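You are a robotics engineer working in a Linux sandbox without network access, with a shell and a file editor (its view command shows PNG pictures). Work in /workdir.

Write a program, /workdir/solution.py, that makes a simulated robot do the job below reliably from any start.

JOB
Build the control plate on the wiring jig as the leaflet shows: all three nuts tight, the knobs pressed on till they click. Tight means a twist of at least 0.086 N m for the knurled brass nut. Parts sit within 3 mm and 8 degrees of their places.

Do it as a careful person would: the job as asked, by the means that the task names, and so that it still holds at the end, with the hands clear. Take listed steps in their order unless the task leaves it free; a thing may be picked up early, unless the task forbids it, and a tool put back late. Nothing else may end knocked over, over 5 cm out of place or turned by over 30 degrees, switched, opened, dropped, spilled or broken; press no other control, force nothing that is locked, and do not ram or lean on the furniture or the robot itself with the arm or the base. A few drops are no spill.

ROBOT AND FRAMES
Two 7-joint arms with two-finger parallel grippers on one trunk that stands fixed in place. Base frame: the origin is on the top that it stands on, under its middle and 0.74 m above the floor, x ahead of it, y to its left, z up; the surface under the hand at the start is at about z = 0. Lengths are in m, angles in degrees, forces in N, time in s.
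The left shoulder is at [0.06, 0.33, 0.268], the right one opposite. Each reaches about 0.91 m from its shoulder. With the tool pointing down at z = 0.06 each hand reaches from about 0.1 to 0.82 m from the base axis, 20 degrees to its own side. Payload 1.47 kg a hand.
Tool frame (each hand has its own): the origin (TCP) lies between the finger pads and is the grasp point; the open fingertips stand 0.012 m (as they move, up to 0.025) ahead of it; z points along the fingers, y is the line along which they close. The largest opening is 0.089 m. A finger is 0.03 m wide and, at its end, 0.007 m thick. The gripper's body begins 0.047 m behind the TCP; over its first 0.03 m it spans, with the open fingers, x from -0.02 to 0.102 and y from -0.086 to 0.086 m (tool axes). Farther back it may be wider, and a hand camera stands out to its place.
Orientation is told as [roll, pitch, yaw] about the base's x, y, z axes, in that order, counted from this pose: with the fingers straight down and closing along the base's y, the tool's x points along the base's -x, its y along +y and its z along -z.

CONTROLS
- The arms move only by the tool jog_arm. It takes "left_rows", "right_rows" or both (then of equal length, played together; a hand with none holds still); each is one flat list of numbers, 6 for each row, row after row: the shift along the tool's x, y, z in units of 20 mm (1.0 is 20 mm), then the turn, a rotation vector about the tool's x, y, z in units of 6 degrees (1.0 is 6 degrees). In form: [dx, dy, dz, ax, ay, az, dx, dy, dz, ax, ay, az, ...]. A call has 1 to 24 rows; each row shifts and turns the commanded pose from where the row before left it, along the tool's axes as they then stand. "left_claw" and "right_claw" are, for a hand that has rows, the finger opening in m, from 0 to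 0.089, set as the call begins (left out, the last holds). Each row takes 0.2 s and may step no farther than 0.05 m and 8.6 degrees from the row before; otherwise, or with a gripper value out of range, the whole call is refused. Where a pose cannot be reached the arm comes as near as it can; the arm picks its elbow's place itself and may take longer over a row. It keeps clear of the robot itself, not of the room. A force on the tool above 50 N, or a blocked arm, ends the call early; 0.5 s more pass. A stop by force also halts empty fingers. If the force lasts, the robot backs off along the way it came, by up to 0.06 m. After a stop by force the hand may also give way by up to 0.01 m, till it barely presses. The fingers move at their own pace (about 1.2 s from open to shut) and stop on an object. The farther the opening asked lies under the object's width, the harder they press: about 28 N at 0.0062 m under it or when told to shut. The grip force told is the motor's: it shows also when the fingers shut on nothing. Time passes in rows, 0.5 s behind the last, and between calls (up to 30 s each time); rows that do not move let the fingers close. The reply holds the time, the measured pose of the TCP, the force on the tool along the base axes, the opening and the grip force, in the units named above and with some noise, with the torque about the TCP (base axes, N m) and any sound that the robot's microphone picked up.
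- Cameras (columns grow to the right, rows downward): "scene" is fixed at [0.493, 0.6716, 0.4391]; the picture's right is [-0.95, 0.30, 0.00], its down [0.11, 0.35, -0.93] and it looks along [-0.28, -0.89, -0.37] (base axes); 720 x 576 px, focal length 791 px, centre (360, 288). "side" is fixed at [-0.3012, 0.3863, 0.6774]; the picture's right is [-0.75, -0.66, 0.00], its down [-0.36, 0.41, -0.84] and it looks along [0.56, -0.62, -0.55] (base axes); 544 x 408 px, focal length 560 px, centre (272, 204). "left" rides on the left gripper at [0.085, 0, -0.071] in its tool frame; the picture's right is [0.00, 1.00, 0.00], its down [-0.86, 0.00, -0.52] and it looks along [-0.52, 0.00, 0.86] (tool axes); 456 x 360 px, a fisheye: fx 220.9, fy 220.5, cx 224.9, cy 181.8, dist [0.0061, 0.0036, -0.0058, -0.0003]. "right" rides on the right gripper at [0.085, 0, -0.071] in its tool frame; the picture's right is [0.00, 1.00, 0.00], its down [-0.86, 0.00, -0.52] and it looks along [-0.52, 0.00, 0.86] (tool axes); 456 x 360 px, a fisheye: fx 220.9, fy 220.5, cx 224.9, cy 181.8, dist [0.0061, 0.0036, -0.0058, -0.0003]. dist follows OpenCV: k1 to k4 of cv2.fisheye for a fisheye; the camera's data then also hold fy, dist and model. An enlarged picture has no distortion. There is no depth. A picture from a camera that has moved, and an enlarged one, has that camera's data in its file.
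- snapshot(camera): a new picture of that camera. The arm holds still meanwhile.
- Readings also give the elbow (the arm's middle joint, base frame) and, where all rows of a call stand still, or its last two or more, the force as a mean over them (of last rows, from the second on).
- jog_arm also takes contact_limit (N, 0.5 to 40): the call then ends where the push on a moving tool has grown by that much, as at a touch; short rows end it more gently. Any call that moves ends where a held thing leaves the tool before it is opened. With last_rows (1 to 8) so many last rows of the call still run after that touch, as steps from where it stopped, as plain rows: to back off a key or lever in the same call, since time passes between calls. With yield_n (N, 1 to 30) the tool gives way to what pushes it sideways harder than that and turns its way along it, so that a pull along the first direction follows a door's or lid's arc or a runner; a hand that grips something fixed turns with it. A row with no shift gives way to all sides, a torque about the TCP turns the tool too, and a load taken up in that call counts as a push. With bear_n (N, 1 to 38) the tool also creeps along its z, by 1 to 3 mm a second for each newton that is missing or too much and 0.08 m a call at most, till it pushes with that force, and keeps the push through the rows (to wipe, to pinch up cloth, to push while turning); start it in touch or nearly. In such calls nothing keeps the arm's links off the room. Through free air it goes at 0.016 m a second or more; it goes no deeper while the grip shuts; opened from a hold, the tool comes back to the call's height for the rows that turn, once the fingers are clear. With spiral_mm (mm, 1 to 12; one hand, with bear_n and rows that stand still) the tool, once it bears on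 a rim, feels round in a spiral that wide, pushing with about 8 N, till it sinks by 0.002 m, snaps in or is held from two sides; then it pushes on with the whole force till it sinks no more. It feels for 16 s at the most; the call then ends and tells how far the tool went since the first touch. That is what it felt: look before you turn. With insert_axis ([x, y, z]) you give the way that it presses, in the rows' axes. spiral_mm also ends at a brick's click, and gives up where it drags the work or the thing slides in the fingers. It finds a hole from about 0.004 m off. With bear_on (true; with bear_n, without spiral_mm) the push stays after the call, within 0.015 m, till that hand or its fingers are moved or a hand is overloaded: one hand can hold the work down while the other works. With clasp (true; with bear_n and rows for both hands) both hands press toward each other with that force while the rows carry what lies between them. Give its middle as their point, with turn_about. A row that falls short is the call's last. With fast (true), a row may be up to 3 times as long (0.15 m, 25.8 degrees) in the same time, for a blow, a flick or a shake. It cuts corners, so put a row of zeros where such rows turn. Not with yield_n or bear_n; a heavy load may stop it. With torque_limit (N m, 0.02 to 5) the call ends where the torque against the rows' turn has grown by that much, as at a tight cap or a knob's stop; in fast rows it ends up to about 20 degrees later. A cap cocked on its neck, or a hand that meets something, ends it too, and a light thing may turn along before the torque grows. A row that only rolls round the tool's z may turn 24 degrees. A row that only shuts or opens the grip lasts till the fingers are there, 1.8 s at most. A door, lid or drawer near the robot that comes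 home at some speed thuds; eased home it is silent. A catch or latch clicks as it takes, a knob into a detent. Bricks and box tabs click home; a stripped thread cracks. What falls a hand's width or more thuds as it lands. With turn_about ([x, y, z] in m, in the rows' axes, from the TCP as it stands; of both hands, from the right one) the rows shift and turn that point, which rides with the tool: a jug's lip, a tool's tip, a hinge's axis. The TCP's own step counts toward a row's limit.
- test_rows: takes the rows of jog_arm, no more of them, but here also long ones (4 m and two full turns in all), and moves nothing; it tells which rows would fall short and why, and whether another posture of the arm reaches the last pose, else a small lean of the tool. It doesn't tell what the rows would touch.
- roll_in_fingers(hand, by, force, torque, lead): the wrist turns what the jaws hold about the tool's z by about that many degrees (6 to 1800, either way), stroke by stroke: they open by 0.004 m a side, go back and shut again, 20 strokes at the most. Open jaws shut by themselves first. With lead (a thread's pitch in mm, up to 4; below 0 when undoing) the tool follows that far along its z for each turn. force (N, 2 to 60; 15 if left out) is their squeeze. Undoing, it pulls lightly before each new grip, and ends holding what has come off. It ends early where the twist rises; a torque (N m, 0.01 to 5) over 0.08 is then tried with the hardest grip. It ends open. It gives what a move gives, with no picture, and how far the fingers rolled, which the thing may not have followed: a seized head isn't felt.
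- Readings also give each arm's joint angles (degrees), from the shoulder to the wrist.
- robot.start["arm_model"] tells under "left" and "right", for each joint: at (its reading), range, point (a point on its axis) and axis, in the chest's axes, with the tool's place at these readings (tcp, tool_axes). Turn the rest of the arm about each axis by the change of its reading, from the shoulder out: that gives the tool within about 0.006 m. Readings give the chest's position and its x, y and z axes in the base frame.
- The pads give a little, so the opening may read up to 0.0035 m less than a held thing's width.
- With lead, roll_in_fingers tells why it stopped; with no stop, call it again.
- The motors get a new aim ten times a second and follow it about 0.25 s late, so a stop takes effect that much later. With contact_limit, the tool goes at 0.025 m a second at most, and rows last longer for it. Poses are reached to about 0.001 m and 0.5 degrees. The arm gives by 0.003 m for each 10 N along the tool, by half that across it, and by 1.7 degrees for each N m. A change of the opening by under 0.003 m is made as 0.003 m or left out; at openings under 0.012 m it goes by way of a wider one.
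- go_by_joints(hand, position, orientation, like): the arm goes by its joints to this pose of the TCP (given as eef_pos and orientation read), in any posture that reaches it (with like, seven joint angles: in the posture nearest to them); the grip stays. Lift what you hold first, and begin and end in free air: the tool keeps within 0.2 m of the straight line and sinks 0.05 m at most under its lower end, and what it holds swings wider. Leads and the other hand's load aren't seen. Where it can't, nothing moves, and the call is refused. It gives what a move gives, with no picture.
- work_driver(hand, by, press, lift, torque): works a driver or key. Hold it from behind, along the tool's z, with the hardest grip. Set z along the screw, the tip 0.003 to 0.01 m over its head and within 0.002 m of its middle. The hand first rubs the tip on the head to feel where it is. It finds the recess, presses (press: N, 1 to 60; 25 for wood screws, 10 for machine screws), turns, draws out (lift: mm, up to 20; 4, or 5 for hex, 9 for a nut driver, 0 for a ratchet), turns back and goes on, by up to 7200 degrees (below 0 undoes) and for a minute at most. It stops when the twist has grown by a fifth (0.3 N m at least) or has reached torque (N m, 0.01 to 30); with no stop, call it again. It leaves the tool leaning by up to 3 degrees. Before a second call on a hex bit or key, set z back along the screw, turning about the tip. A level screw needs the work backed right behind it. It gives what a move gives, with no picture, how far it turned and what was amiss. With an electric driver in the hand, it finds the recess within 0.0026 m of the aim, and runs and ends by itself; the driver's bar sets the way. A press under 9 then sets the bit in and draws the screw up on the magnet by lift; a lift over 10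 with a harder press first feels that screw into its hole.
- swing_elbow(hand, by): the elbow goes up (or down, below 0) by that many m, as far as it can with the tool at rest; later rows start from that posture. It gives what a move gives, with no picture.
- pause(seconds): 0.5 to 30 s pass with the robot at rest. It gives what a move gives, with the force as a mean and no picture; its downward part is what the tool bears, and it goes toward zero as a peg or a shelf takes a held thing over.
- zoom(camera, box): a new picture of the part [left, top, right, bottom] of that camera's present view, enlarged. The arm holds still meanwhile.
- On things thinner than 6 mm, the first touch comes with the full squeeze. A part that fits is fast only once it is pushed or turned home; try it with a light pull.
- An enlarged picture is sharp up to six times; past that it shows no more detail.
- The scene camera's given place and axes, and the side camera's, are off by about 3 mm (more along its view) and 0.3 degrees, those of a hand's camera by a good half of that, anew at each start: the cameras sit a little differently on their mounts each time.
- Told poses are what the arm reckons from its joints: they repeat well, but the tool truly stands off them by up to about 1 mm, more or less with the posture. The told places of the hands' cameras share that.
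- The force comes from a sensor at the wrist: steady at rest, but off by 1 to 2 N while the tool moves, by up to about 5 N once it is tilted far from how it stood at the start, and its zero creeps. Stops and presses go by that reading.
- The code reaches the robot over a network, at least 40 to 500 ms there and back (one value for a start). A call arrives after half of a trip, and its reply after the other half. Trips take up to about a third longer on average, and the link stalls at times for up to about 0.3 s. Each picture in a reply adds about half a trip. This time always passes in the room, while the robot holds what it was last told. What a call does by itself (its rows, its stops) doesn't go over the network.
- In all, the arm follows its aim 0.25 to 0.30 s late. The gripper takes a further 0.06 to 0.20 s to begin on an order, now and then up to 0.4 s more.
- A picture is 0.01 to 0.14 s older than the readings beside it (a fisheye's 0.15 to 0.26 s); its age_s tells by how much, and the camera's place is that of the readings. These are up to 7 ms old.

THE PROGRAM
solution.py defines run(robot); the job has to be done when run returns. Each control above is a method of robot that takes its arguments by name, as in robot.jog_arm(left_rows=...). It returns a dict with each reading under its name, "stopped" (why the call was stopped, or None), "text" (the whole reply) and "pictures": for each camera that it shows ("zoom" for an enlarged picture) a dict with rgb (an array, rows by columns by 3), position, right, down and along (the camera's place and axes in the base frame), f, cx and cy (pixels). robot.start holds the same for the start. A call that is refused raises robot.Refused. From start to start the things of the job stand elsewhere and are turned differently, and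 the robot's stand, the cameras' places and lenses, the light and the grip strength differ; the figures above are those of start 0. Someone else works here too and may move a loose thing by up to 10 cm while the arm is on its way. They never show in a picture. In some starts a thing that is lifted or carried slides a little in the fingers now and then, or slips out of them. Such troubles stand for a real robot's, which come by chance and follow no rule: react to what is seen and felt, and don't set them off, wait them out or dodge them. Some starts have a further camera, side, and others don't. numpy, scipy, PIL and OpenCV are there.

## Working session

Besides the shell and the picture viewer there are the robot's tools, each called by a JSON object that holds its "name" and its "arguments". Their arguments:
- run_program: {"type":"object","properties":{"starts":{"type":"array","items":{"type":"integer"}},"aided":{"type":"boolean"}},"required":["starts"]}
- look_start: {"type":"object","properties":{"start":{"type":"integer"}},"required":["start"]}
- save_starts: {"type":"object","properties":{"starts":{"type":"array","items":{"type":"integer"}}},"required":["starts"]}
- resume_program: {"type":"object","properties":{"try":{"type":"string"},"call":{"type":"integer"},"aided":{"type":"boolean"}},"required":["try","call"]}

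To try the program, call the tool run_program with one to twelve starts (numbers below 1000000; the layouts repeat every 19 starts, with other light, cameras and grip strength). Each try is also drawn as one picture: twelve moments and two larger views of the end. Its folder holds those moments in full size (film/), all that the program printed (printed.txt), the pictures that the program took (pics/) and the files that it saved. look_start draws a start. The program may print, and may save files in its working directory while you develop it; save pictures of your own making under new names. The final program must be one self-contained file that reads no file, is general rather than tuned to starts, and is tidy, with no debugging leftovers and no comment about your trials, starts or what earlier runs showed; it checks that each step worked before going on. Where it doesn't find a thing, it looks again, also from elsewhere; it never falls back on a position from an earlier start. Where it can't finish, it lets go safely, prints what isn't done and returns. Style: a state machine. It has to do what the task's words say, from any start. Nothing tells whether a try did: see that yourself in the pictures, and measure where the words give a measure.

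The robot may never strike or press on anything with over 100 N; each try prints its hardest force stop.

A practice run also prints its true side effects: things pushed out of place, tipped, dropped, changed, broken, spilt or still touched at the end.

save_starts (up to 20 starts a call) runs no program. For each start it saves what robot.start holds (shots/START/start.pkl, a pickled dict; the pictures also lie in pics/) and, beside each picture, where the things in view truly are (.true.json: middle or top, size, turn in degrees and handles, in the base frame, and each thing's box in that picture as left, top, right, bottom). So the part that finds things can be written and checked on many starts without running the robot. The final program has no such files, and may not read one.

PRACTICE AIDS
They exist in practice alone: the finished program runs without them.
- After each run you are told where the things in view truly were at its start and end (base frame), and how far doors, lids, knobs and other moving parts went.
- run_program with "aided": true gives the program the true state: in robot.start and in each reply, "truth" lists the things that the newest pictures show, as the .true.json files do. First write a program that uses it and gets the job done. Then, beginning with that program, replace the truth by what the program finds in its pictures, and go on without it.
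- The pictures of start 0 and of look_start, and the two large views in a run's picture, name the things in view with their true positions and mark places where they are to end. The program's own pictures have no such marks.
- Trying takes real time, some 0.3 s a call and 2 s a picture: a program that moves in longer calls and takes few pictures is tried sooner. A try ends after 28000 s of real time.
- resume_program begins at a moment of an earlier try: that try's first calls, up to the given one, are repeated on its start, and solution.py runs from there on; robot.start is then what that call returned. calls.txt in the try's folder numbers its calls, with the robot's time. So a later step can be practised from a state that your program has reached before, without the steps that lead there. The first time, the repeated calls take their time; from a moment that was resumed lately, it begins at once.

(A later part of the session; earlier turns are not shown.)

View /workdir/runs/068_start127/film.png

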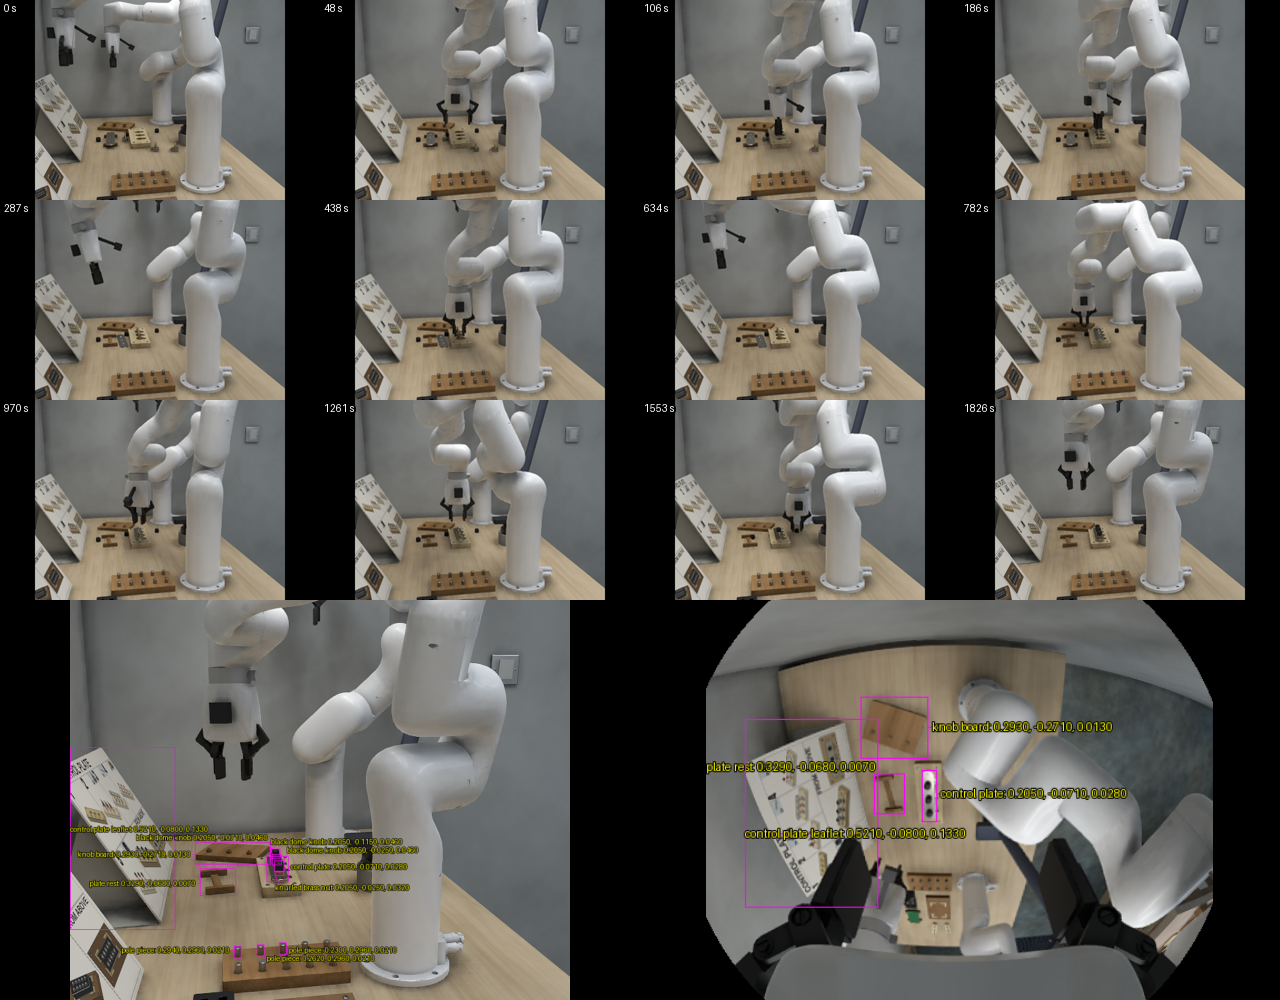

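```bash
cd /workdir; cat src/10_head.py src/20_arm.py
```

```text
"""Builds the control plate on the wiring jig: pots, plate, nuts, knobs.

The left hand does the assembly and finds everything with its own camera; the
right hand only fetches what the left cannot reach.  Lengths are in mm, angles
in degrees, forces in N, all in the base frame unless a name says otherwise.
"""
from dataclasses import dataclass, field, replace
from functools import cached_property, lru_cache
from itertools import chain, product

import cv2
import numpy as np
from scipy.ndimage import minimum_filter1d
from scipy.spatial.transform import Rotation

UP = np.array([0.0, 0.0, 1.0])


class Trouble(Exception):
    """A step did not work out; the state machine decides what comes next."""


def turn(axis, degrees):
    return Rotation.from_euler(axis, degrees, degrees=True).as_matrix()


def swivel(vector):
    """The rotation matrix of a rotation vector in radians."""
    return Rotation.from_rotvec(vector).as_matrix()


def bearing(vector):
    return float(np.degrees(np.arctan2(vector[1], vector[0])))


def level(degrees):
    """The level unit vector with this bearing."""
    return np.array([np.cos(np.radians(degrees)), np.sin(np.radians(degrees)), 0.0])


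def wrap(degrees, period=360.0):
    return (degrees + period / 2) % period - period / 2


def apart(a, b):
    """The distance of two points, seen from above."""
    return float(np.hypot(a[0] - b[0], a[1] - b[1]))


def at_height(point, z):
    return np.array([point[0], point[1], z], float)


def along_ray(eye, point, z):
    """The point at height z that looks, from the eye, to be where this one is."""
    return eye + (point - eye) * (z - eye[2]) / (point[2] - eye[2])


# ------------------------------------------------------------------ the arms

SHOULDER = {"left": np.array([60.0, 330.0, 268.0]), "right": np.array([60.0, -330.0, 268.0])}
FINGERS_DOWN = np.diag([-1.0, 1.0, -1.0])
CAMERA_PLACE = np.array([85.0, 0.0, -71.0])
GIVE = np.array([0.15, 0.15, 0.3])      # mm by which the arm yields to a newton, across and along the fingers
STILL = np.zeros(6)             # a row that does not move
TIP = 25.4                      # how far the fingertips stand ahead of the TCP when nearly shut


def tip_ahead(opening):
    return float(np.interp(opening, [0, 10, 20, 30, 40, 60, 89], [24.7, 25.3, 25.5, 25.1, 24.5, 21.5, 12.4]))


@dataclass
class Pose:
    """A TCP pose with level jaws: the yaw, then a tilt about the closing line."""
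    p: np.ndarray
    yaw: float
    tilt: float = 0.0

    @property
    def R(self):
        return turn("z", self.yaw) @ turn("y", self.tilt) @ FINGERS_DOWN

    def shifted(self, by):
        return replace(self, p=self.p + by)

    def at_height(self, z):
        return replace(self, p=at_height(self.p, z))

    @staticmethod
    def placing(tool_point, point, yaw, tilt=0.0):
        """The pose that puts a point given in tool axes at a point of the room."""
        pose = Pose(np.asarray(point, float), yaw, tilt)
        return pose.shifted(-pose.R @ tool_point)


class Arm:
    """One arm with its gripper and camera; it keeps track of the commanded pose."""

    def __init__(self, robot, name, readings):
        self.robot, self.name, self.readings = robot, name, readings
        self.shoulder = SHOULDER[name]
        camera = robot.start["pictures"][name]
        self.lens = {key: camera[key] for key in ("f", "cx", "cy", "dist")}
        self.view_size = np.array(camera["rgb"].shape[1::-1], float)
        self.camera_place = (1000 * np.array(camera["position"]) - self.p) @ self.R
        self.camera_axes = np.array([camera[axis] for axis in ("right", "down", "along")]) @ self.R
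        self.mount = np.zeros(6)    # camera's error: shift (mm) and turn (rad) in its own axes
        self.heard = []
        self.resync()

    def read(self, what):
        return np.array(self.readings[f"{self.name}_{what}"], float)

    @property
    def p(self):
        return 1000 * self.read("eef_pos")

    @property
    def R(self):
        return turn("xyz", self.read("orientation")) @ FINGERS_DOWN

    @property
    def opening(self):
        return 1000 * float(self.read("width"))

    @property
    def squeezing(self):
        return float(self.read("finger_force")) > 8 and self.opening > 2.5

    @property
    def pose(self):
        """The commanded pose, its yaw counted the way that the wrist is wound."""
        p, R = self.aim
        yaw = bearing(R[:, 1]) - 90
        wrist = self.read("joint angles")[6] * (1 if self.name == "left" else -1)
        wound = bearing(p - self.shoulder) + 180 + wrist
        tilt = np.degrees(np.arctan2(R[2, 0], -R[2, 2]))
        return Pose(p.copy(), wound + wrap(yaw - wound), float(tilt))

    def resync(self):
        self.aim = (self.p, self.R)

    def call(self, control, **arguments):
        """Runs a control that moves this arm; returns the reply."""
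        reply = getattr(self.robot, control)(**arguments)
        self.readings.update(reply)
        self.heard += [line for line in reply["text"].splitlines() if line.startswith("heard")]
        return reply

    def winding(self, pose):
        """The pose's yaw from the arm's heading; the wrist allows 5 to 355."""
        return (pose.yaw - bearing(pose.p - self.shoulder)) % 360

    def path(self, poses, step, turn_step=7.0):
        """Small steps through the poses, turning the way that the wrist allows."""
        steps, last = [], self.pose
        for pose in poses:
            yaw = bearing(pose.p - self.shoulder) + self.winding(pose)
            angle = np.hypot(yaw - last.yaw, pose.tilt - last.tilt)
            count = int(np.ceil(max(np.linalg.norm(pose.p - last.p) / step, angle / turn_step, 1)))
            steps += [Pose(last.p + k * (pose.p - last.p), last.yaw + k * (yaw - last.yaw),
                           last.tilt + k * (pose.tilt - last.tilt)) for k in np.arange(1, count + 1) / count]
            last = steps[-1]
        return steps

    def rows(self, steps):
        rows, (p, R) = [], self.aim
        for pose in steps:
            spin = Rotation.from_matrix(R.T @ pose.R).as_rotvec(degrees=True)
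            rows.append(np.r_[R.T @ (pose.p - p) / 20, spin / 6])
            p, R = pose.p, pose.R
        return rows

    def shifts(self, way, step):
        """Rows that shift the tool this way without turning it."""
        count = max(1, int(np.ceil(np.linalg.norm(way) / step)))
        return [np.r_[self.aim[1].T @ way / count / 20, 0, 0, 0]] * count

    def astray(self, mm, degrees):
        """Whether the tool is farther than this from the commanded pose."""
        p, R = self.aim
        return np.linalg.norm(p - self.p) > mm or np.degrees(Rotation.from_matrix(R.T @ self.R).magnitude()) > degrees

    def may_reach(self, pose):
        """A quick guess whether the pose is within the arm's span and the wrist's range."""
        flange = pose.p - 247 * pose.R[:, 2]
        outward = level(bearing(flange - self.shoulder))
        across = outward - pose.R[:, 2] * (outward @ pose.R[:, 2])
        wrist = flange - 76 * across / max(np.linalg.norm(across), 1e-6) - self.shoulder
        return 125 < np.hypot(*wrist[:2]) and np.linalg.norm(wrist) < 640 and 15 < self.winding(pose) < 345

    def reaches(self, *poses):
        """Whether the arm can go through these poses, clear of the robot itself."""
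        rows = self.rows(self.path(poses, 400, 60))
        try:
            reply = self.robot.test_rows(**{f"{self.name}_rows": np.ravel(rows).tolist()})
        except self.robot.Refused:
            return False
        return reply["text"].startswith("every row is in reach")

    def jog(self, rows, opening=None, **options):
        """Plays up to 24 rows; returns why they were stopped, or None."""
        if opening is not None:
            options[f"{self.name}_claw"] = opening / 1000
        stop = self.call("jog_arm", **{f"{self.name}_rows": np.ravel(rows).tolist()}, **options)["stopped"]
        start, R = self.aim
        p = start
        for row in rows:
            p, R = p + 20 * R @ row[:3], R @ swivel(np.radians(6 * row[3:]))
        if stop and "on the row's line" in stop:
            way = (p - start) / max(np.linalg.norm(p - start), 1e-9)
            p = start + way * (way @ (self.p - start))
        self.aim = (p, R)
        if stop and "on the row's line" not in stop:
            self.resync()
        return stop

    def move(self, *poses, step=36.0, opening=None):
        """Goes through the poses in free air."""
        steps, mends = self.path(poses, step), 0
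        while steps:
            stop = self.jog(self.rows(steps[:23]) + [STILL], opening)
            steps = steps[23:]
            if stop or self.astray(12, 4) or mends == 3 and self.astray(3.5, 1.5):
                log("move", stop, self.p, self.aim[0], mends) #D
                self.resync()
                raise Trouble(f"the {self.name} arm was stopped: {stop or 'it fell short'}")
            if self.astray(1.8, 0.7):
                self.resync()
                mends += not steps
                steps = self.path(steps[:1] or poses[-1:], step) + steps[1:] if mends <= 3 else []

    def strive(self, *poses):
        """Goes toward each pose in turn, a little at a time, as far as the arm can."""
        for pose in poses:
            for _ in range(12):
                steps = self.path([pose], 30)
                self.jog(self.rows(steps[:6]) + [STILL])
                self.resync()
                if len(steps) <= 6:
                    break

    @property
    def contorted(self):
        """Whether the wrist has flipped over, which takes away the usual range of its winding."""
        joints = self.read("joint angles")
        return joints[5] < 0 or abs(joints[4]) > 100

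    def take_plain_posture(self, pose):
        """Goes by the joints to an upright pose high over the table, with the wrist unflipped.

        The left elbow stands up; the right one leans inward, away from the wall.
        """
        heading, wrist = bearing(pose.p - self.shoulder), self.winding(pose) - 180
        like = {"left": [-heading, -14, 0, 107, 0, 87, wrist],
                "right": [heading - 60, -24, 47, 106, 17, 90, -wrist - 16]}[self.name]
        try:
            self.call("go_by_joints", hand=self.name, position=(pose.p / 1000).tolist(),
                      orientation=[0, 0, wrap(pose.yaw)], like=like)
        except self.robot.Refused as refusal:
            print(f"The {self.name} arm keeps its posture: {refusal}")
        self.resync()
        log("posture", self.read("joint angles"), self.p) #D

    def grip(self, opening):
        self.jog([STILL], opening)

    def look(self, points):
        """An enlarged picture that takes in these points of the room, once the arm is at rest."""
        self.call("pause", seconds=0.5)
        q = ((np.asarray(points, float) - self.p) @ self.R - self.camera_place) @ self.camera_axes.T
        off_axis = np.maximum(np.hypot(q[:, 0], q[:, 1]), 1e-9)
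        angle = np.arctan2(off_axis, q[:, 2])
        radius = angle * (1 + np.polyval(np.r_[self.lens["dist"][::-1], 0], angle ** 2))
        pixels = [self.lens["cx"], self.lens["cy"]] + self.lens["f"] * q[:, :2] * (radius / off_axis)[:, None]
        size = self.view_size
        half = np.clip(np.ptp(pixels, axis=0).max() / 2, size[0] / 12, size[1] / 2)
        middle = np.clip((pixels.min(0) + pixels.max(0)) / 2, half, size - half)
        reply = self.robot.zoom(camera=self.name, box=np.r_[middle - half, middle + half].tolist())
        return Picture(reply["pictures"]["zoom"], self)

    def look_at(self, point, radius):
        return self.look(np.asarray(point) + radius * np.r_[np.eye(3), -np.eye(3)])

    def settle(self, pose, within=0.3, tries=5):
        """Goes to the pose and trims away what the joints' friction leaves of the way."""
        aim = pose
        for _ in range(tries):
            self.move(aim)
            miss = self.p - pose.p
            if np.hypot(*miss[:2]) < within:
                break
            aim = aim.shifted(-0.6 * miss)

    def feel(self, way, limit=3.0, step=2.5):
        """Goes this way slowly; tells whether it touched something."""
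        rows = self.shifts(way, step)
        for first in range(0, len(rows), 24):
            stop = self.jog(rows[first:first + 24], contact_limit=limit)
            if stop and "as much as was asked" not in stop:
                raise Trouble(f"the {self.name} arm was stopped: {stop}")
            if stop:
                return True
        return False

    def bear(self, force, **options):
        """Pushes along the fingers with this force; with spiral_mm it feels for a hole meanwhile."""
        self.jog([STILL] * 3, bear_n=force, **options)
        self.resync()

    def push(self, forces, done):
        """From a touch, presses straight down with each force in turn till done() holds, and lets off again.

        Each step also steers out the sideways force that comes of the arm's give.
        """
        touch = self.aim[0]
        for force in forces:
            if done():
                break
            miss = force * UP - self.read("force")
            stop = self.jog(self.shifts(-np.clip(GIVE * miss, -2, 2), 2) + [STILL] * 2)
            log(f"  pushed {force} {self.p - touch} aim {self.aim[0] - touch} {self.read('force')} {self.heard} {stop}") #D
            if stop:
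                break
        self.jog(self.shifts(touch + 3 * UP - self.aim[0], 4) + [STILL])

    def twist(self, degrees, step, **options):
        """Rolls the tool about the fingers' line; tells whether a torque stopped it."""
        count = max(1, int(np.ceil(abs(degrees) / step)))
        before = self.pose.yaw #D
        stop = self.jog([np.array([0, 0, 0, 0, 0, degrees / count / 6])] * count + [STILL], **options)
        log(f"   twist {degrees} -> {before - self.pose.yaw:.0f} F {self.read('force')} T {1000 * self.read('ft_torque')} off {self.p - self.aim[0]} {stop}") #D
        if stop and "torque" not in stop:
            raise Trouble(f"the {self.name} arm was stopped: {stop}")
        return bool(stop)

    def rise(self, height):
        """Goes straight up from wherever the tool is, also out of a push."""
        self.jog(self.shifts(height * UP, max(10, height / 20)) + [STILL])
        if self.astray(1.8, 0.7):
            self.resync()

    def in_hand(self, body):
        """A body of the room, told in the tool's axes."""
        return Body(body.shape, (body.p - self.p) @ self.R, self.R.T @ body.R)

    def in_room(self, held):
        return Body(held.shape, self.p + self.R @ held.p, self.R @ held.R)
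```

```bash
cd /workdir; cat src/50_bench.py
```

```text
# ------------------------------------------------------------------ what lies on the table

@dataclass(frozen=True)
class Kind:
    shape: Shape
    middle: float               # the height on its axis of the middle of its bulk
    grip_z: float               # the height on its axis at which it is held
    width: float                # between the jaws
    extent: tuple               # a box that takes in the part: half sides, bottom and top
    leans: tuple                # at which it can rest on level ground
    seats: tuple                # the heights at which its bottom may be, once it is on the jig
    count: int


KINDS = {"pot": Kind(POT, 7.0, 18.6, 9.0, (22, 14, 0, SHAFT_TOP), (0, 90, 113, 135), (POCKET_FLOOR,), 3),
         "plate": Kind(PLATE, PLATE_THICK / 2, PLATE_THICK / 2, 34.0, (20, 86, 0, PLATE_THICK), (0,), (PLATE_DOWN,), 1),
         "nut": Kind(NUT, 3.0, 3.0, 16.4, (12, 12, 0, 18), (0, 90), (NUT_DOWN, 32, NUT_LANDED), 3),
         "knob": Kind(KNOB, 9.0, 9.0, 18.7, (13, 13, 0, KNOB_HEIGHT), (0, 90, 180), (KNOB_DOWN, KNOB_LANDED), 3)}
PROPPED = (20, 35, 50, 65, 135, 160)        # leans of a part that has fallen against something
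IN_POCKET = (POCKET_FLOOR, 15.5)        # the heights of a pot in a pocket: seated, and with its lugs on the rim

# What the hands keep off unseen: the table, its part that isn't surveyed, and the robot's own stands.
TABLE = Body(Shape(boxes=[([-900, -900, -900], [2000, 2000, 0])]), np.zeros(3))
BEYOND = Body(Shape(boxes=[([150, 300, 0], [2000, 2000, 60]), ([450, 250, 0], [2000, 2000, 300])]), np.zeros(3))
STANDS = [Body(Shape(cylinders=[(68, 0, 20), (60, 20, 330)]), at_height(shoulder, 0)) for shoulder in SHOULDER.values()]
STANDS.append(Body(Shape(cylinders=[(58, 0, 130)]), np.array([-10.0, 0.0, 0.0])))


@dataclass(eq=False)
class Thing:
    """A loose part."""
    kind: str
    body: Body
    floor: float                # the height of what it stands on
    score: float = 1.0          # how well its outline fitted the picture
    regrips: int = 0            # how often it has been put down and taken anew
    eye: np.ndarray = None      # from where the survey saw it

    @property
    def middle(self):
        return self.body.point([0, 0, KINDS[self.kind].middle])

    @property
    def posture(self):
        return "upright" if self.body.lean < 45 else "lying" if self.body.lean < 150 else "inverted"

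    @property
    def ground(self):
        """The height of what is under fingers that take it."""
        return {NUT_ON_PEG: BOARD_TOP, REST_TOP: 0.0, **dict.fromkeys(IN_POCKET, JIG_TOP)}.get(self.floor, self.floor)

    def sighted_at(self, z):
        """Where its middle is if that lies at this height, along the line on which it was seen."""
        return at_height(self.middle, z) if self.eye is None else along_ray(self.eye, self.middle, z)


def resting(kind, R, point, floor):
    """A part that is turned like this, with its middle over the point and its lowest edge on the floor."""
    body = Body(POT_BODY if kind == "pot" else KINDS[kind].shape, -KINDS[kind].middle * R[:, 2], R)
    return body.shifted(at_height(point, floor - body.hull[:, 2].min()))


def comes_to_rest(kind, body, floor):
    """How a part will stand when it is let go like this."""
    lean = min(KINDS[kind].leans + (180,) * (kind == "nut"), key=lambda lean: abs(lean - body.lean))
    R = turn("yz", (lean, bearing(body.R[:, 2]) if lean % 180 else body.yaw))
    rested = resting(kind, R, body.point([0, 0, KINDS[kind].middle]), floor)
    return rested if lean % 180 else replace(rested, shape=body.shape)


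def top_as_before(nut, before):
    """A nut looks alike from both sides: which is its top follows from how it lay before."""
    top = before.body.R[:, 2]
    if before.posture == "lying" and nut.posture != "lying":
        top = -np.sign((nut.middle - before.middle) @ top) * UP
    return nut.body if nut.body.R[:, 2] @ top >= 0 else upside_down(nut.body)


def upside_down(nut):
    return Body(NUT, nut.point([0, 0, NUT_HEIGHT]), nut.R @ turn("x", 180))


def plate_has_room(plate, others):
    """Whether the plate can lie like this without passing through the table or through other things."""
    inner = plate.point(PLATE.hull * [0.7, 0.95, 0] + 1.5 * UP)
    return inner[:, 2].min() > -2 and all(other.distance(inner).min() > 0 for other in others)


def shows_lugs(picture, pot):
    return len(picture.outline(pot)[0]) > len(picture.outline(replace(pot, shape=POT_BODY))[0]) + 15


def hidden_share(picture, body, others):
    """How much less of its outline a body shows than it would by itself, as it lies or upright."""
    whole = max(len(picture.outline(alone)[0]) for alone in (body, Body(body.shape, body.p)))
    return 1 - len(picture.outline(body, others)[0]) / max(whole, 1)


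def find_in_hand(picture, expected, kind):
    """The held part as the picture shows it, and its support; it may have slid between the pads.

    One picture tells little of a small part's distance, so that is taken to hang as low as it was gripped.
    """
    axes, middle, guesses = picture.tool_axes, expected.point([0, 0, kind.grip_z]), []
    for along, tilt in product(np.arange(-12, 12.1, 0.75), range(-24, 25, 4)):
        spin = swivel(np.radians(tilt) * axes[:, 1])
        origin = middle + along * axes[:, 0] + spin @ (expected.p - middle)
        guesses.append(Body(expected.shape, origin, spin @ expected.R))
    found, _ = picture.search(guesses, 0, 1.5)
    if kind.shape is POT and shows_lugs(picture, found):
        turned = [found.turned(yaw) for yaw in range(-44, 45, 2)]
        found, _ = picture.search([pot for pot in turned if shows_lugs(picture, pot)], 1, 0.5)
    doubt = {PLATE: [2, 1, 2, 1, 3, 2], POT: [2, 1, 0, 1, 3, 4]}.get(kind.shape, [2, 1, 0, 1, 3, 0])
    bodies = [fit([picture], body, doubt, axes=axes) for body in (expected, found)]
    scores = [picture.support(body) for body in bodies]
    best = int(scores[1] > scores[0] + 0.05)
    return bodies[best], scores[best]


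class Bench:
    """What is known of the table and of the work on the jig."""

    def __init__(self):
        self.jig = self.rest = self.wall = self.room = None
        self.boards, self.leaflets, self.pegs, self.loose = [], [], [], []
        self.spoilt, self.sought = [], []       # grasps that have been tried, and parts that were looked for in vain
        self.fitted = {kind: {} for kind in KINDS}      # for each kind, the bodies by pocket
        self.close_ups = {}                     # the latest pictures of pockets in which no pot was seated

    def pocket(self, slot, z):
        return at_height(self.jig.point([0, PITCH * slot, 0]), z + self.jig.p[2] - JIG_TOP)

    def place(self, kind, slot):
        return Body(KINDS[kind].shape, self.pocket(slot, KINDS[kind].seats[0]), self.jig.R)

    def due(self):
        """The kind of part that is to be fitted next, or None."""
        return next((name for name, kind in KINDS.items() if len(self.fitted[name]) < kind.count), None)

    def doubtful(self):
        """The places on the jig at which a mishap may have changed something; the pots' unless the plate is on."""
        kind, pots = self.due(), list(self.fitted["pot"])
        if kind is not None:
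            yield from [(kind, slot) for slot in SLOTS[:KINDS[kind].count] if slot not in self.fitted[kind]]
        if not self.fitted["plate"]:
            yield from [("pot", slot) for slot in pots]

    def best_seen(self, kind):
        """The loose parts of this kind that were seen best, as many as are still needed."""
        parts = sorted((thing for thing in self.loose if thing.kind == kind), key=lambda thing: -thing.score)
        return parts[:KINDS[kind].count - len(self.fitted[kind])]

    def in_the_way(self):
        """The loose parts that are needed next or were seen well enough to be moved aside."""
        return [thing for kind in KINDS for thing in self.best_seen(kind) if thing.score > 0.45 or kind == self.due()]

    def on_jig(self):
        return [thing for thing in self.in_the_way()
                if thing.middle[2] > JIG_TOP - 3 and self.jig.distance(at_height(thing.middle, 1)) == 0]

    def candidates(self, kind):
        """The parts to take next: those of this kind, but first what lies on the jig or on the plate."""
        parts = self.on_jig() or self.best_seen(kind)
        plates = [thing for thing in parts if thing.kind == "plate"]
        riders = [thing for thing in self.in_the_way() for plate in plates if thing.floor > plate.body.p[2] + 1
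                  and plate.body.distance(at_height(thing.middle, thing.floor)) < 2]
        return riders or plates or parts

    def built(self):
        return [body for bodies in self.fitted.values() for body in bodies.values()]

    def small_built(self):
        return [body for body in self.built() if body.shape is not PLATE]

    def fixtures(self):
        return [body for body in (self.jig, self.rest, *self.boards) if body is not None]

    def props(self):
        """What a loose part may stand on or lean against."""
        plates = [thing.body for thing in self.loose if thing.kind == "plate"] + list(self.fitted["plate"].values())
        return self.fixtures() + plates

    def obstacles(self, but=None):
        loose = [thing.body for thing in self.loose if thing is not but]
        return self.fixtures() + [self.wall, BEYOND] + STANDS + self.leaflets + self.pegs + self.built() + loose

    def floors(self, sighted, middle):
        """The heights on which a sighted part may stand, if its middle is this far above them."""
        floors = [0.0]
        for prop in self.props():
            top = JIG_TOP if prop is self.jig else prop.p[2] + prop.shape.hull[:, 2].max()
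            point = sighted.sighted_at(top + middle)
            if prop.distance(at_height(point, top - 1)) < 2:
                floors += [top, NUT_ON_PEG] if sighted.kind == "nut" and top == BOARD_TOP else [top]
                if sighted.kind == "pot" and min(apart(point, self.pocket(slot, 0)) for slot in SLOTS) < 15:
                    floors += IN_POCKET
        return floors

    def hypotheses(self, sighted, picture, radius, leans):
        """For each lean and each floor, the pose of a sighted part that fits the picture best, and its handicap.

        That grows with the distance from the line of sight, with the share of the part that would be hidden
        and, for rare poses, with the picture's coarseness.
        """
        kind, step = sighted.kind, max(0.6, 1.6 / picture.pixels_per_mm(sighted.middle))
        near = [body for body in self.props() + self.small_built() if body.distance(sighted.middle) < 45]
        for lean in leans:
            rotations = [turn("yz", (lean, yaw)) for yaw in (range(0, 360, 15) if lean % 180 else [0])]
            middle = Thing(kind, resting(kind, rotations[0], np.zeros(3), 0), 0).middle[2]
            for floor in self.floors(sighted, middle):
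                centre = sighted.sighted_at(floor + middle)
                body, _ = picture.search([resting(kind, R, centre, floor) for R in rotations], radius, step, near)
                aslant = lean % 180 or floor in IN_POCKET
                doubt = [2, 2, 0, 5, 5, 8] if aslant else [2, 2, 0, 0, 0, 8 * (kind == "pot")]
                if kind == "pot":
                    body = replace(fit([picture], body, doubt, others=near) if lean else body, shape=POT)
                    body, _ = picture.search([body.turned(yaw) for yaw in range(0, 360, 8)], step, step, near)
                thing = Thing(kind, fit([picture], body, doubt, others=near), floor, eye=sighted.eye)
                gaps = [body.distance(thing.middle) for body in near if not (body is self.jig and floor in IN_POCKET)]
                if min(gaps, default=99) > max(2.5, KINDS[kind].middle - 2):
                    rare = lean == 180 or lean not in KINDS[kind].leans or kind == "nut" and floor == BOARD_TOP
                    rare = lean > 65 if floor in IN_POCKET else rare
                    thing.score, hidden = picture.support(thing.body, near), hidden_share(picture, thing.body, near)
                    yield thing, min(0.03 * apart(thing.middle, centre), 0.2) + 0.4 * hidden + 0.2 * step * rare

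    def recognise(self, sighted, picture, radius):
        """The likeliest pose of a sighted part."""
        rated = [(replace(sighted, score=0.0), 1.0)]
        rated += self.hypotheses(sighted, picture, radius, KINDS[sighted.kind].leans)
        gap = min(prop.distance(sighted.sighted_at(z)) for prop in self.props() for z in (12, 30))
        if max(thing.score for thing, _ in rated) < 0.7 and gap < 16:
            rated += self.hypotheses(sighted, picture, radius, PROPPED[:4] if sighted.kind == "nut" else PROPPED)
        return max(rated, key=lambda entry: entry[0].score - entry[1])[0]

    def recognise_plate(self, thing, picture):
        """The plate near where it was thought to be; off its rest it may lie at any height and aslant."""
        others, was = [other.body for other in self.loose if other is not thing], thing.body
        body, _ = picture.search([was.turned(yaw) for yaw in range(-4, 5)], 8, 1, others)
        bodies = [fit([picture], body, [2, 2, 0.3, 0, 0, 2], others=others)]
        if picture.support(bodies[0], others) < 0.75:
            solids = self.fixtures() + self.built()
            for z in range(0, 50, 4):
                guesses = [Body(PLATE, thing.sighted_at(z), turn("xyz", (pitch, roll, was.yaw)))
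                           for pitch, roll in product(range(-15, 16, 3), range(-60, 61, 15))]
                facing = [one for one in guesses if one.own(picture.eye)[2] > np.linalg.norm(one.p - picture.eye) / 2]
                body, _ = picture.search(facing, 9, 1.5, others)
                body = fit([picture], body, [3, 3, 3, 6, 6, 3], reach=3, others=others)
                if plate_has_room(body, solids):
                    bodies.append(body)
        body = max(bodies, key=lambda body: picture.support(body, others))
        on_jig = self.jig.distance(at_height(body.p, 1)) < 20 and body.hull[:, 2].min() > JIG_TOP - 4
        floor = thing.floor if body is bodies[0] else JIG_TOP if on_jig else 0.0
        return Thing("plate", body, floor, picture.support(body, others))

    def look_again(self, thing, arm):
        """Corrects what is known of a loose part by a close picture; tells whether it is still there."""
        if thing.kind == "plate":
            picture = arm.look(thing.body.point(1.15 * corners(*KINDS["plate"].extent)))
            seen = self.recognise_plate(thing, picture)
        else:
            picture = arm.look_at(thing.middle, 14 + max(KINDS[thing.kind].extent[:2]))
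            seen = self.recognise(thing, picture, 12)
        log(f"look {thing.kind} lean {seen.body.lean:.0f} to {bearing(seen.body.R[:, 2]):.0f} {seen.middle} moved {seen.middle - thing.middle} yaw {seen.body.yaw:.0f} floor {seen.floor:.0f} s{seen.score:.2f}") #D
        show(picture, "look", seen.body) #D
        if 0.4 < seen.score < thing.score - 0.15 and thing.posture == "lying" and apart(seen.middle, thing.middle) < 3:
            return True         # seen from one end, a lying part shows its bearing less well than it did before
        if seen.score < 0.52:
            return False
        thing.body = top_as_before(seen, thing) if thing.kind == "nut" else seen.body
        thing.floor, thing.score = seen.floor, seen.score
        return True

    def find_stem(self, shape, slot, picture, others):
        """Where the threaded stem of a fitted pot stands."""
        stem, _ = picture.search([Body(shape, self.pocket(slot, POCKET_FLOOR))], 5, 0.5, others)
        stem = fit([picture], stem, [1, 1, 0.1, 0, 0, 0], reach=1, others=others)
        log(f"stem {stem.p - self.pocket(slot, POCKET_FLOOR)} s{picture.support(stem, others):.2f}") #D
        show(picture, "stem", stem, others=others) #D
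        if picture.support(stem, others) < 0.55:
            raise Trouble("the pot's stem is not in sight")
        return stem

    def find_seated(self, kind, slot, picture):
        """The part of this kind that the picture shows at its place on the jig, or None."""
        place = self.place(kind, slot)
        if kind == "nut":
            body, score = self.find_threaded_nut(slot, picture)
        else:
            others = {"pot": [self.jig], "plate": self.small_built(), "knob": []}[kind]
            yaws = range(-6, 7) if kind == "plate" else [0]
            body, _ = picture.search([place.turned(yaw) for yaw in yaws], 5, 0.5, others)
            doubt = {"pot": [1, 1, 0.2, 2, 2, 4], "plate": [1, 1, 0.2, 1, 1, 2], "knob": [1, 1, 0.2, 0, 0, 0]}[kind]
            body = fit([picture], body, doubt, reach=1, others=others)
            score = picture.support(body, others)
            if kind == "pot":
                score = min(score, 0.15 + picture.support(replace(body, shape=SHAFT)))
        log(f"seated? {kind} {slot} off {body.p - place.p} lean {body.lean:.1f} yaw {wrap(body.yaw - place.yaw):.1f} s{score:.2f}") #D
        show(picture, "seat", body) #D
        if score > 0.58 and body.lean < 4 and apart(body.p, place.p) < 5:
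            return body
        if kind == "pot":
            self.close_ups[slot] = picture
        return None

    def find_threaded_nut(self, slot, picture):
        """A nut around this pocket's stem, and its support; the shaft's end tells how high it sits."""
        stem = Body(SHAFT, self.pocket(slot, POCKET_FLOOR))
        nuts = [Body(NUT, self.pocket(slot, z)) for z in KINDS["nut"].seats]
        nut, _ = picture.search(nuts, 5, 0.5, [stem])
        nut = fit([picture], nut, [1, 1, 0, 0, 0, 0], reach=1, others=[replace(stem, p=at_height(nut.p, stem.p[2]))])
        top = nut.point([0, 0, NUT_HEIGHT])
        heights = np.arange(27, 39, 0.25)
        stems = [replace(stem, p=at_height(along_ray(picture.eye, top, z + NUT_HEIGHT), stem.p[2])) for z in heights]
        scores = [picture.support(stem) for stem in stems]
        best = int(np.argmax(scores))
        nut = Body(NUT, at_height(stems[best].p, heights[best]))
        log(f"   shaft s{scores[best]:.2f}") #D
        return nut, min(picture.support(nut, [stems[best]]) + 0.1, scores[best] + 0.15)

    def take_in(self, survey):
        """Replaces what was known of the loose things by what the survey shows."""
        nuts_before = [thing for thing in self.loose if thing.kind == "nut"]
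        self.loose, self.wall, self.boards, self.leaflets = [], survey.wall(), survey.boards(), survey.leaflets()
        rest, score = survey.flat_shape(REST, REST_TOP, range(-90, 90, 3))
        log(f"rest {rest.p} {rest.yaw:.0f} s{score:.2f}") #D
        if score > 0.7:
            self.rest = rest
        if not self.fitted["plate"]:
            self.find_plate(survey)
        while self.close_ups:       # a pot may sit askew in a pocket, or half covered
            slot, picture = self.close_ups.popitem()
            self.note("pot", self.pocket(slot, JIG_TOP + 3), picture, 0.75, most_lean=70)
        for kind in ("knob", "pot", "nut"):
            for strength, point, picture in survey.spots(kind)[:16]:
                self.note(kind, point, picture, min(strength, 1.6) / 1.6)
            found = len(self.fitted[kind]) + sum(part.score > 0.5 for part in self.best_seen(kind))
            if kind == self.due() and found < KINDS[kind].count:
                for _, point, picture in survey.oddities():     # a part that mirrors the light loses its colour
                    self.note(kind, point, picture, 0.6, most_lean=45)
        self.loose = [thing for thing in self.loose if thing.score > 0.45 or thing in self.best_seen(thing.kind)]
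        for nut, before in product(self.best_seen("nut"), nuts_before):
            if apart(nut.middle, before.middle) < 10:
                nut.body = top_as_before(nut, before)
        self.pegs = [peg for peg in self.pegs if any(board.distance(peg.p) == 0 for board in self.boards)]
        self.pegs += [Body(PEG, at_height(thing.body.p, 1)) for thing in self.loose
                      if thing.kind == "nut" and thing.floor in (BOARD_TOP, NUT_ON_PEG)]
        self.room = survey.room([thing.body for thing in self.loose if thing.score > 0.5])

    def note(self, kind, point, picture, credit, most_lean=180):
        """Adds the part at a spot of the survey, if it is likely enough; less so where one was looked for in vain."""
        if self.explains(picture, point):
            return
        spot = Thing(kind, Body(KINDS[kind].shape, point - KINDS[kind].middle * UP), 0.0, eye=picture.eye)
        thing = self.recognise(spot, picture, 7)
        thing.score *= credit
        if thing.score > 0.33 and thing.body.lean <= most_lean:
            thing.score *= 0.6 ** sum(old.kind == kind and apart(old.middle, thing.middle) < 10 for old in self.sought)
            self.loose.append(thing)

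    def find_plate(self, survey):
        """From above, the plate's height hardly shows: it is taken to lie level, as low as other things let it."""
        yaws = range(-90, 90, 3)
        found = [survey.flat_shape(PLATE, REST_TOP, yaws)]
        if found[0][1] < 0.7:
            found += [survey.flat_shape(PLATE, 40, yaws), survey.flat_shape(PLATE, 11, yaws, rolls=(-45, 45))]
        body, score = max(found, key=lambda entry: entry[1])
        log(f"plate {[(b.p, round(b.yaw), round(s, 2)) for b, s in found]}") #D
        if score > 0.45:
            self.rest = self.rest or Body(REST, at_height(body.p, REST_TOP), turn("z", body.yaw))
            for floor in (0.0, REST_TOP, JIG_TOP, PLATE_DOWN, POCKET_FLOOR + SHAFT_TOP):
                body = Body(PLATE, at_height(body.p, floor), turn("z", body.yaw))
                if plate_has_room(body, self.fixtures() + self.built()):
                    break
            self.loose.append(Thing("plate", body, floor, score))

    def explains(self, picture, point):
        """Whether something known already lies where the picture shows this point."""
        ray = np.array([along_ray(picture.eye, point, z) for z in range(2, 58, 4)])
        if self.wall.distance(point) < 5 or BEYOND.distance(point) == 0:
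            return True
        if any(body.hides(ray[2:3], picture.eye)[0] for body in self.leaflets + STANDS):
            return True
        for plate in self.fitted["plate"].values():
            ray = ray[~plate.hides(ray, picture.eye)]
        known = [thing.body for thing in self.loose] + self.built()
        return any(body.distance(ray).min() < 1 for body in known if body.shape is not PLATE)

    def room_at(self, points):
        """How far each of these places on the table is from anything else."""
        cells = np.clip(np.round(points[:, :2] - MAP_ORIGIN).astype(int), 0, np.array(MAP_SIZE) - 1)
        low = np.c_[points[:, :2], np.full(len(points), 3.0)]
        return np.min([self.room[tuple(cells.T)]] + [body.distance(low) for body in self.obstacles()], axis=0)

    def free_spots(self, radius):
        """Places on the bare table with this much room around them, the handiest first."""
        spots = np.array([[x, y, 0.0] for x in range(160, 460, 20) for y in range(-320, 200, 20)])
        room, reach = self.room_at(spots), np.hypot(*(spots - SHOULDER["left"])[:, :2].T)
        cost = abs(reach - 430) / 8 - np.minimum(room, radius + 45)
        chosen = []
        for k in np.argsort(cost):
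            if room[k] > radius and 260 < reach[k] < 640 and all(apart(spots[k], other) > 55 for other in chosen):
                chosen.append(spots[k])
        return chosen
```

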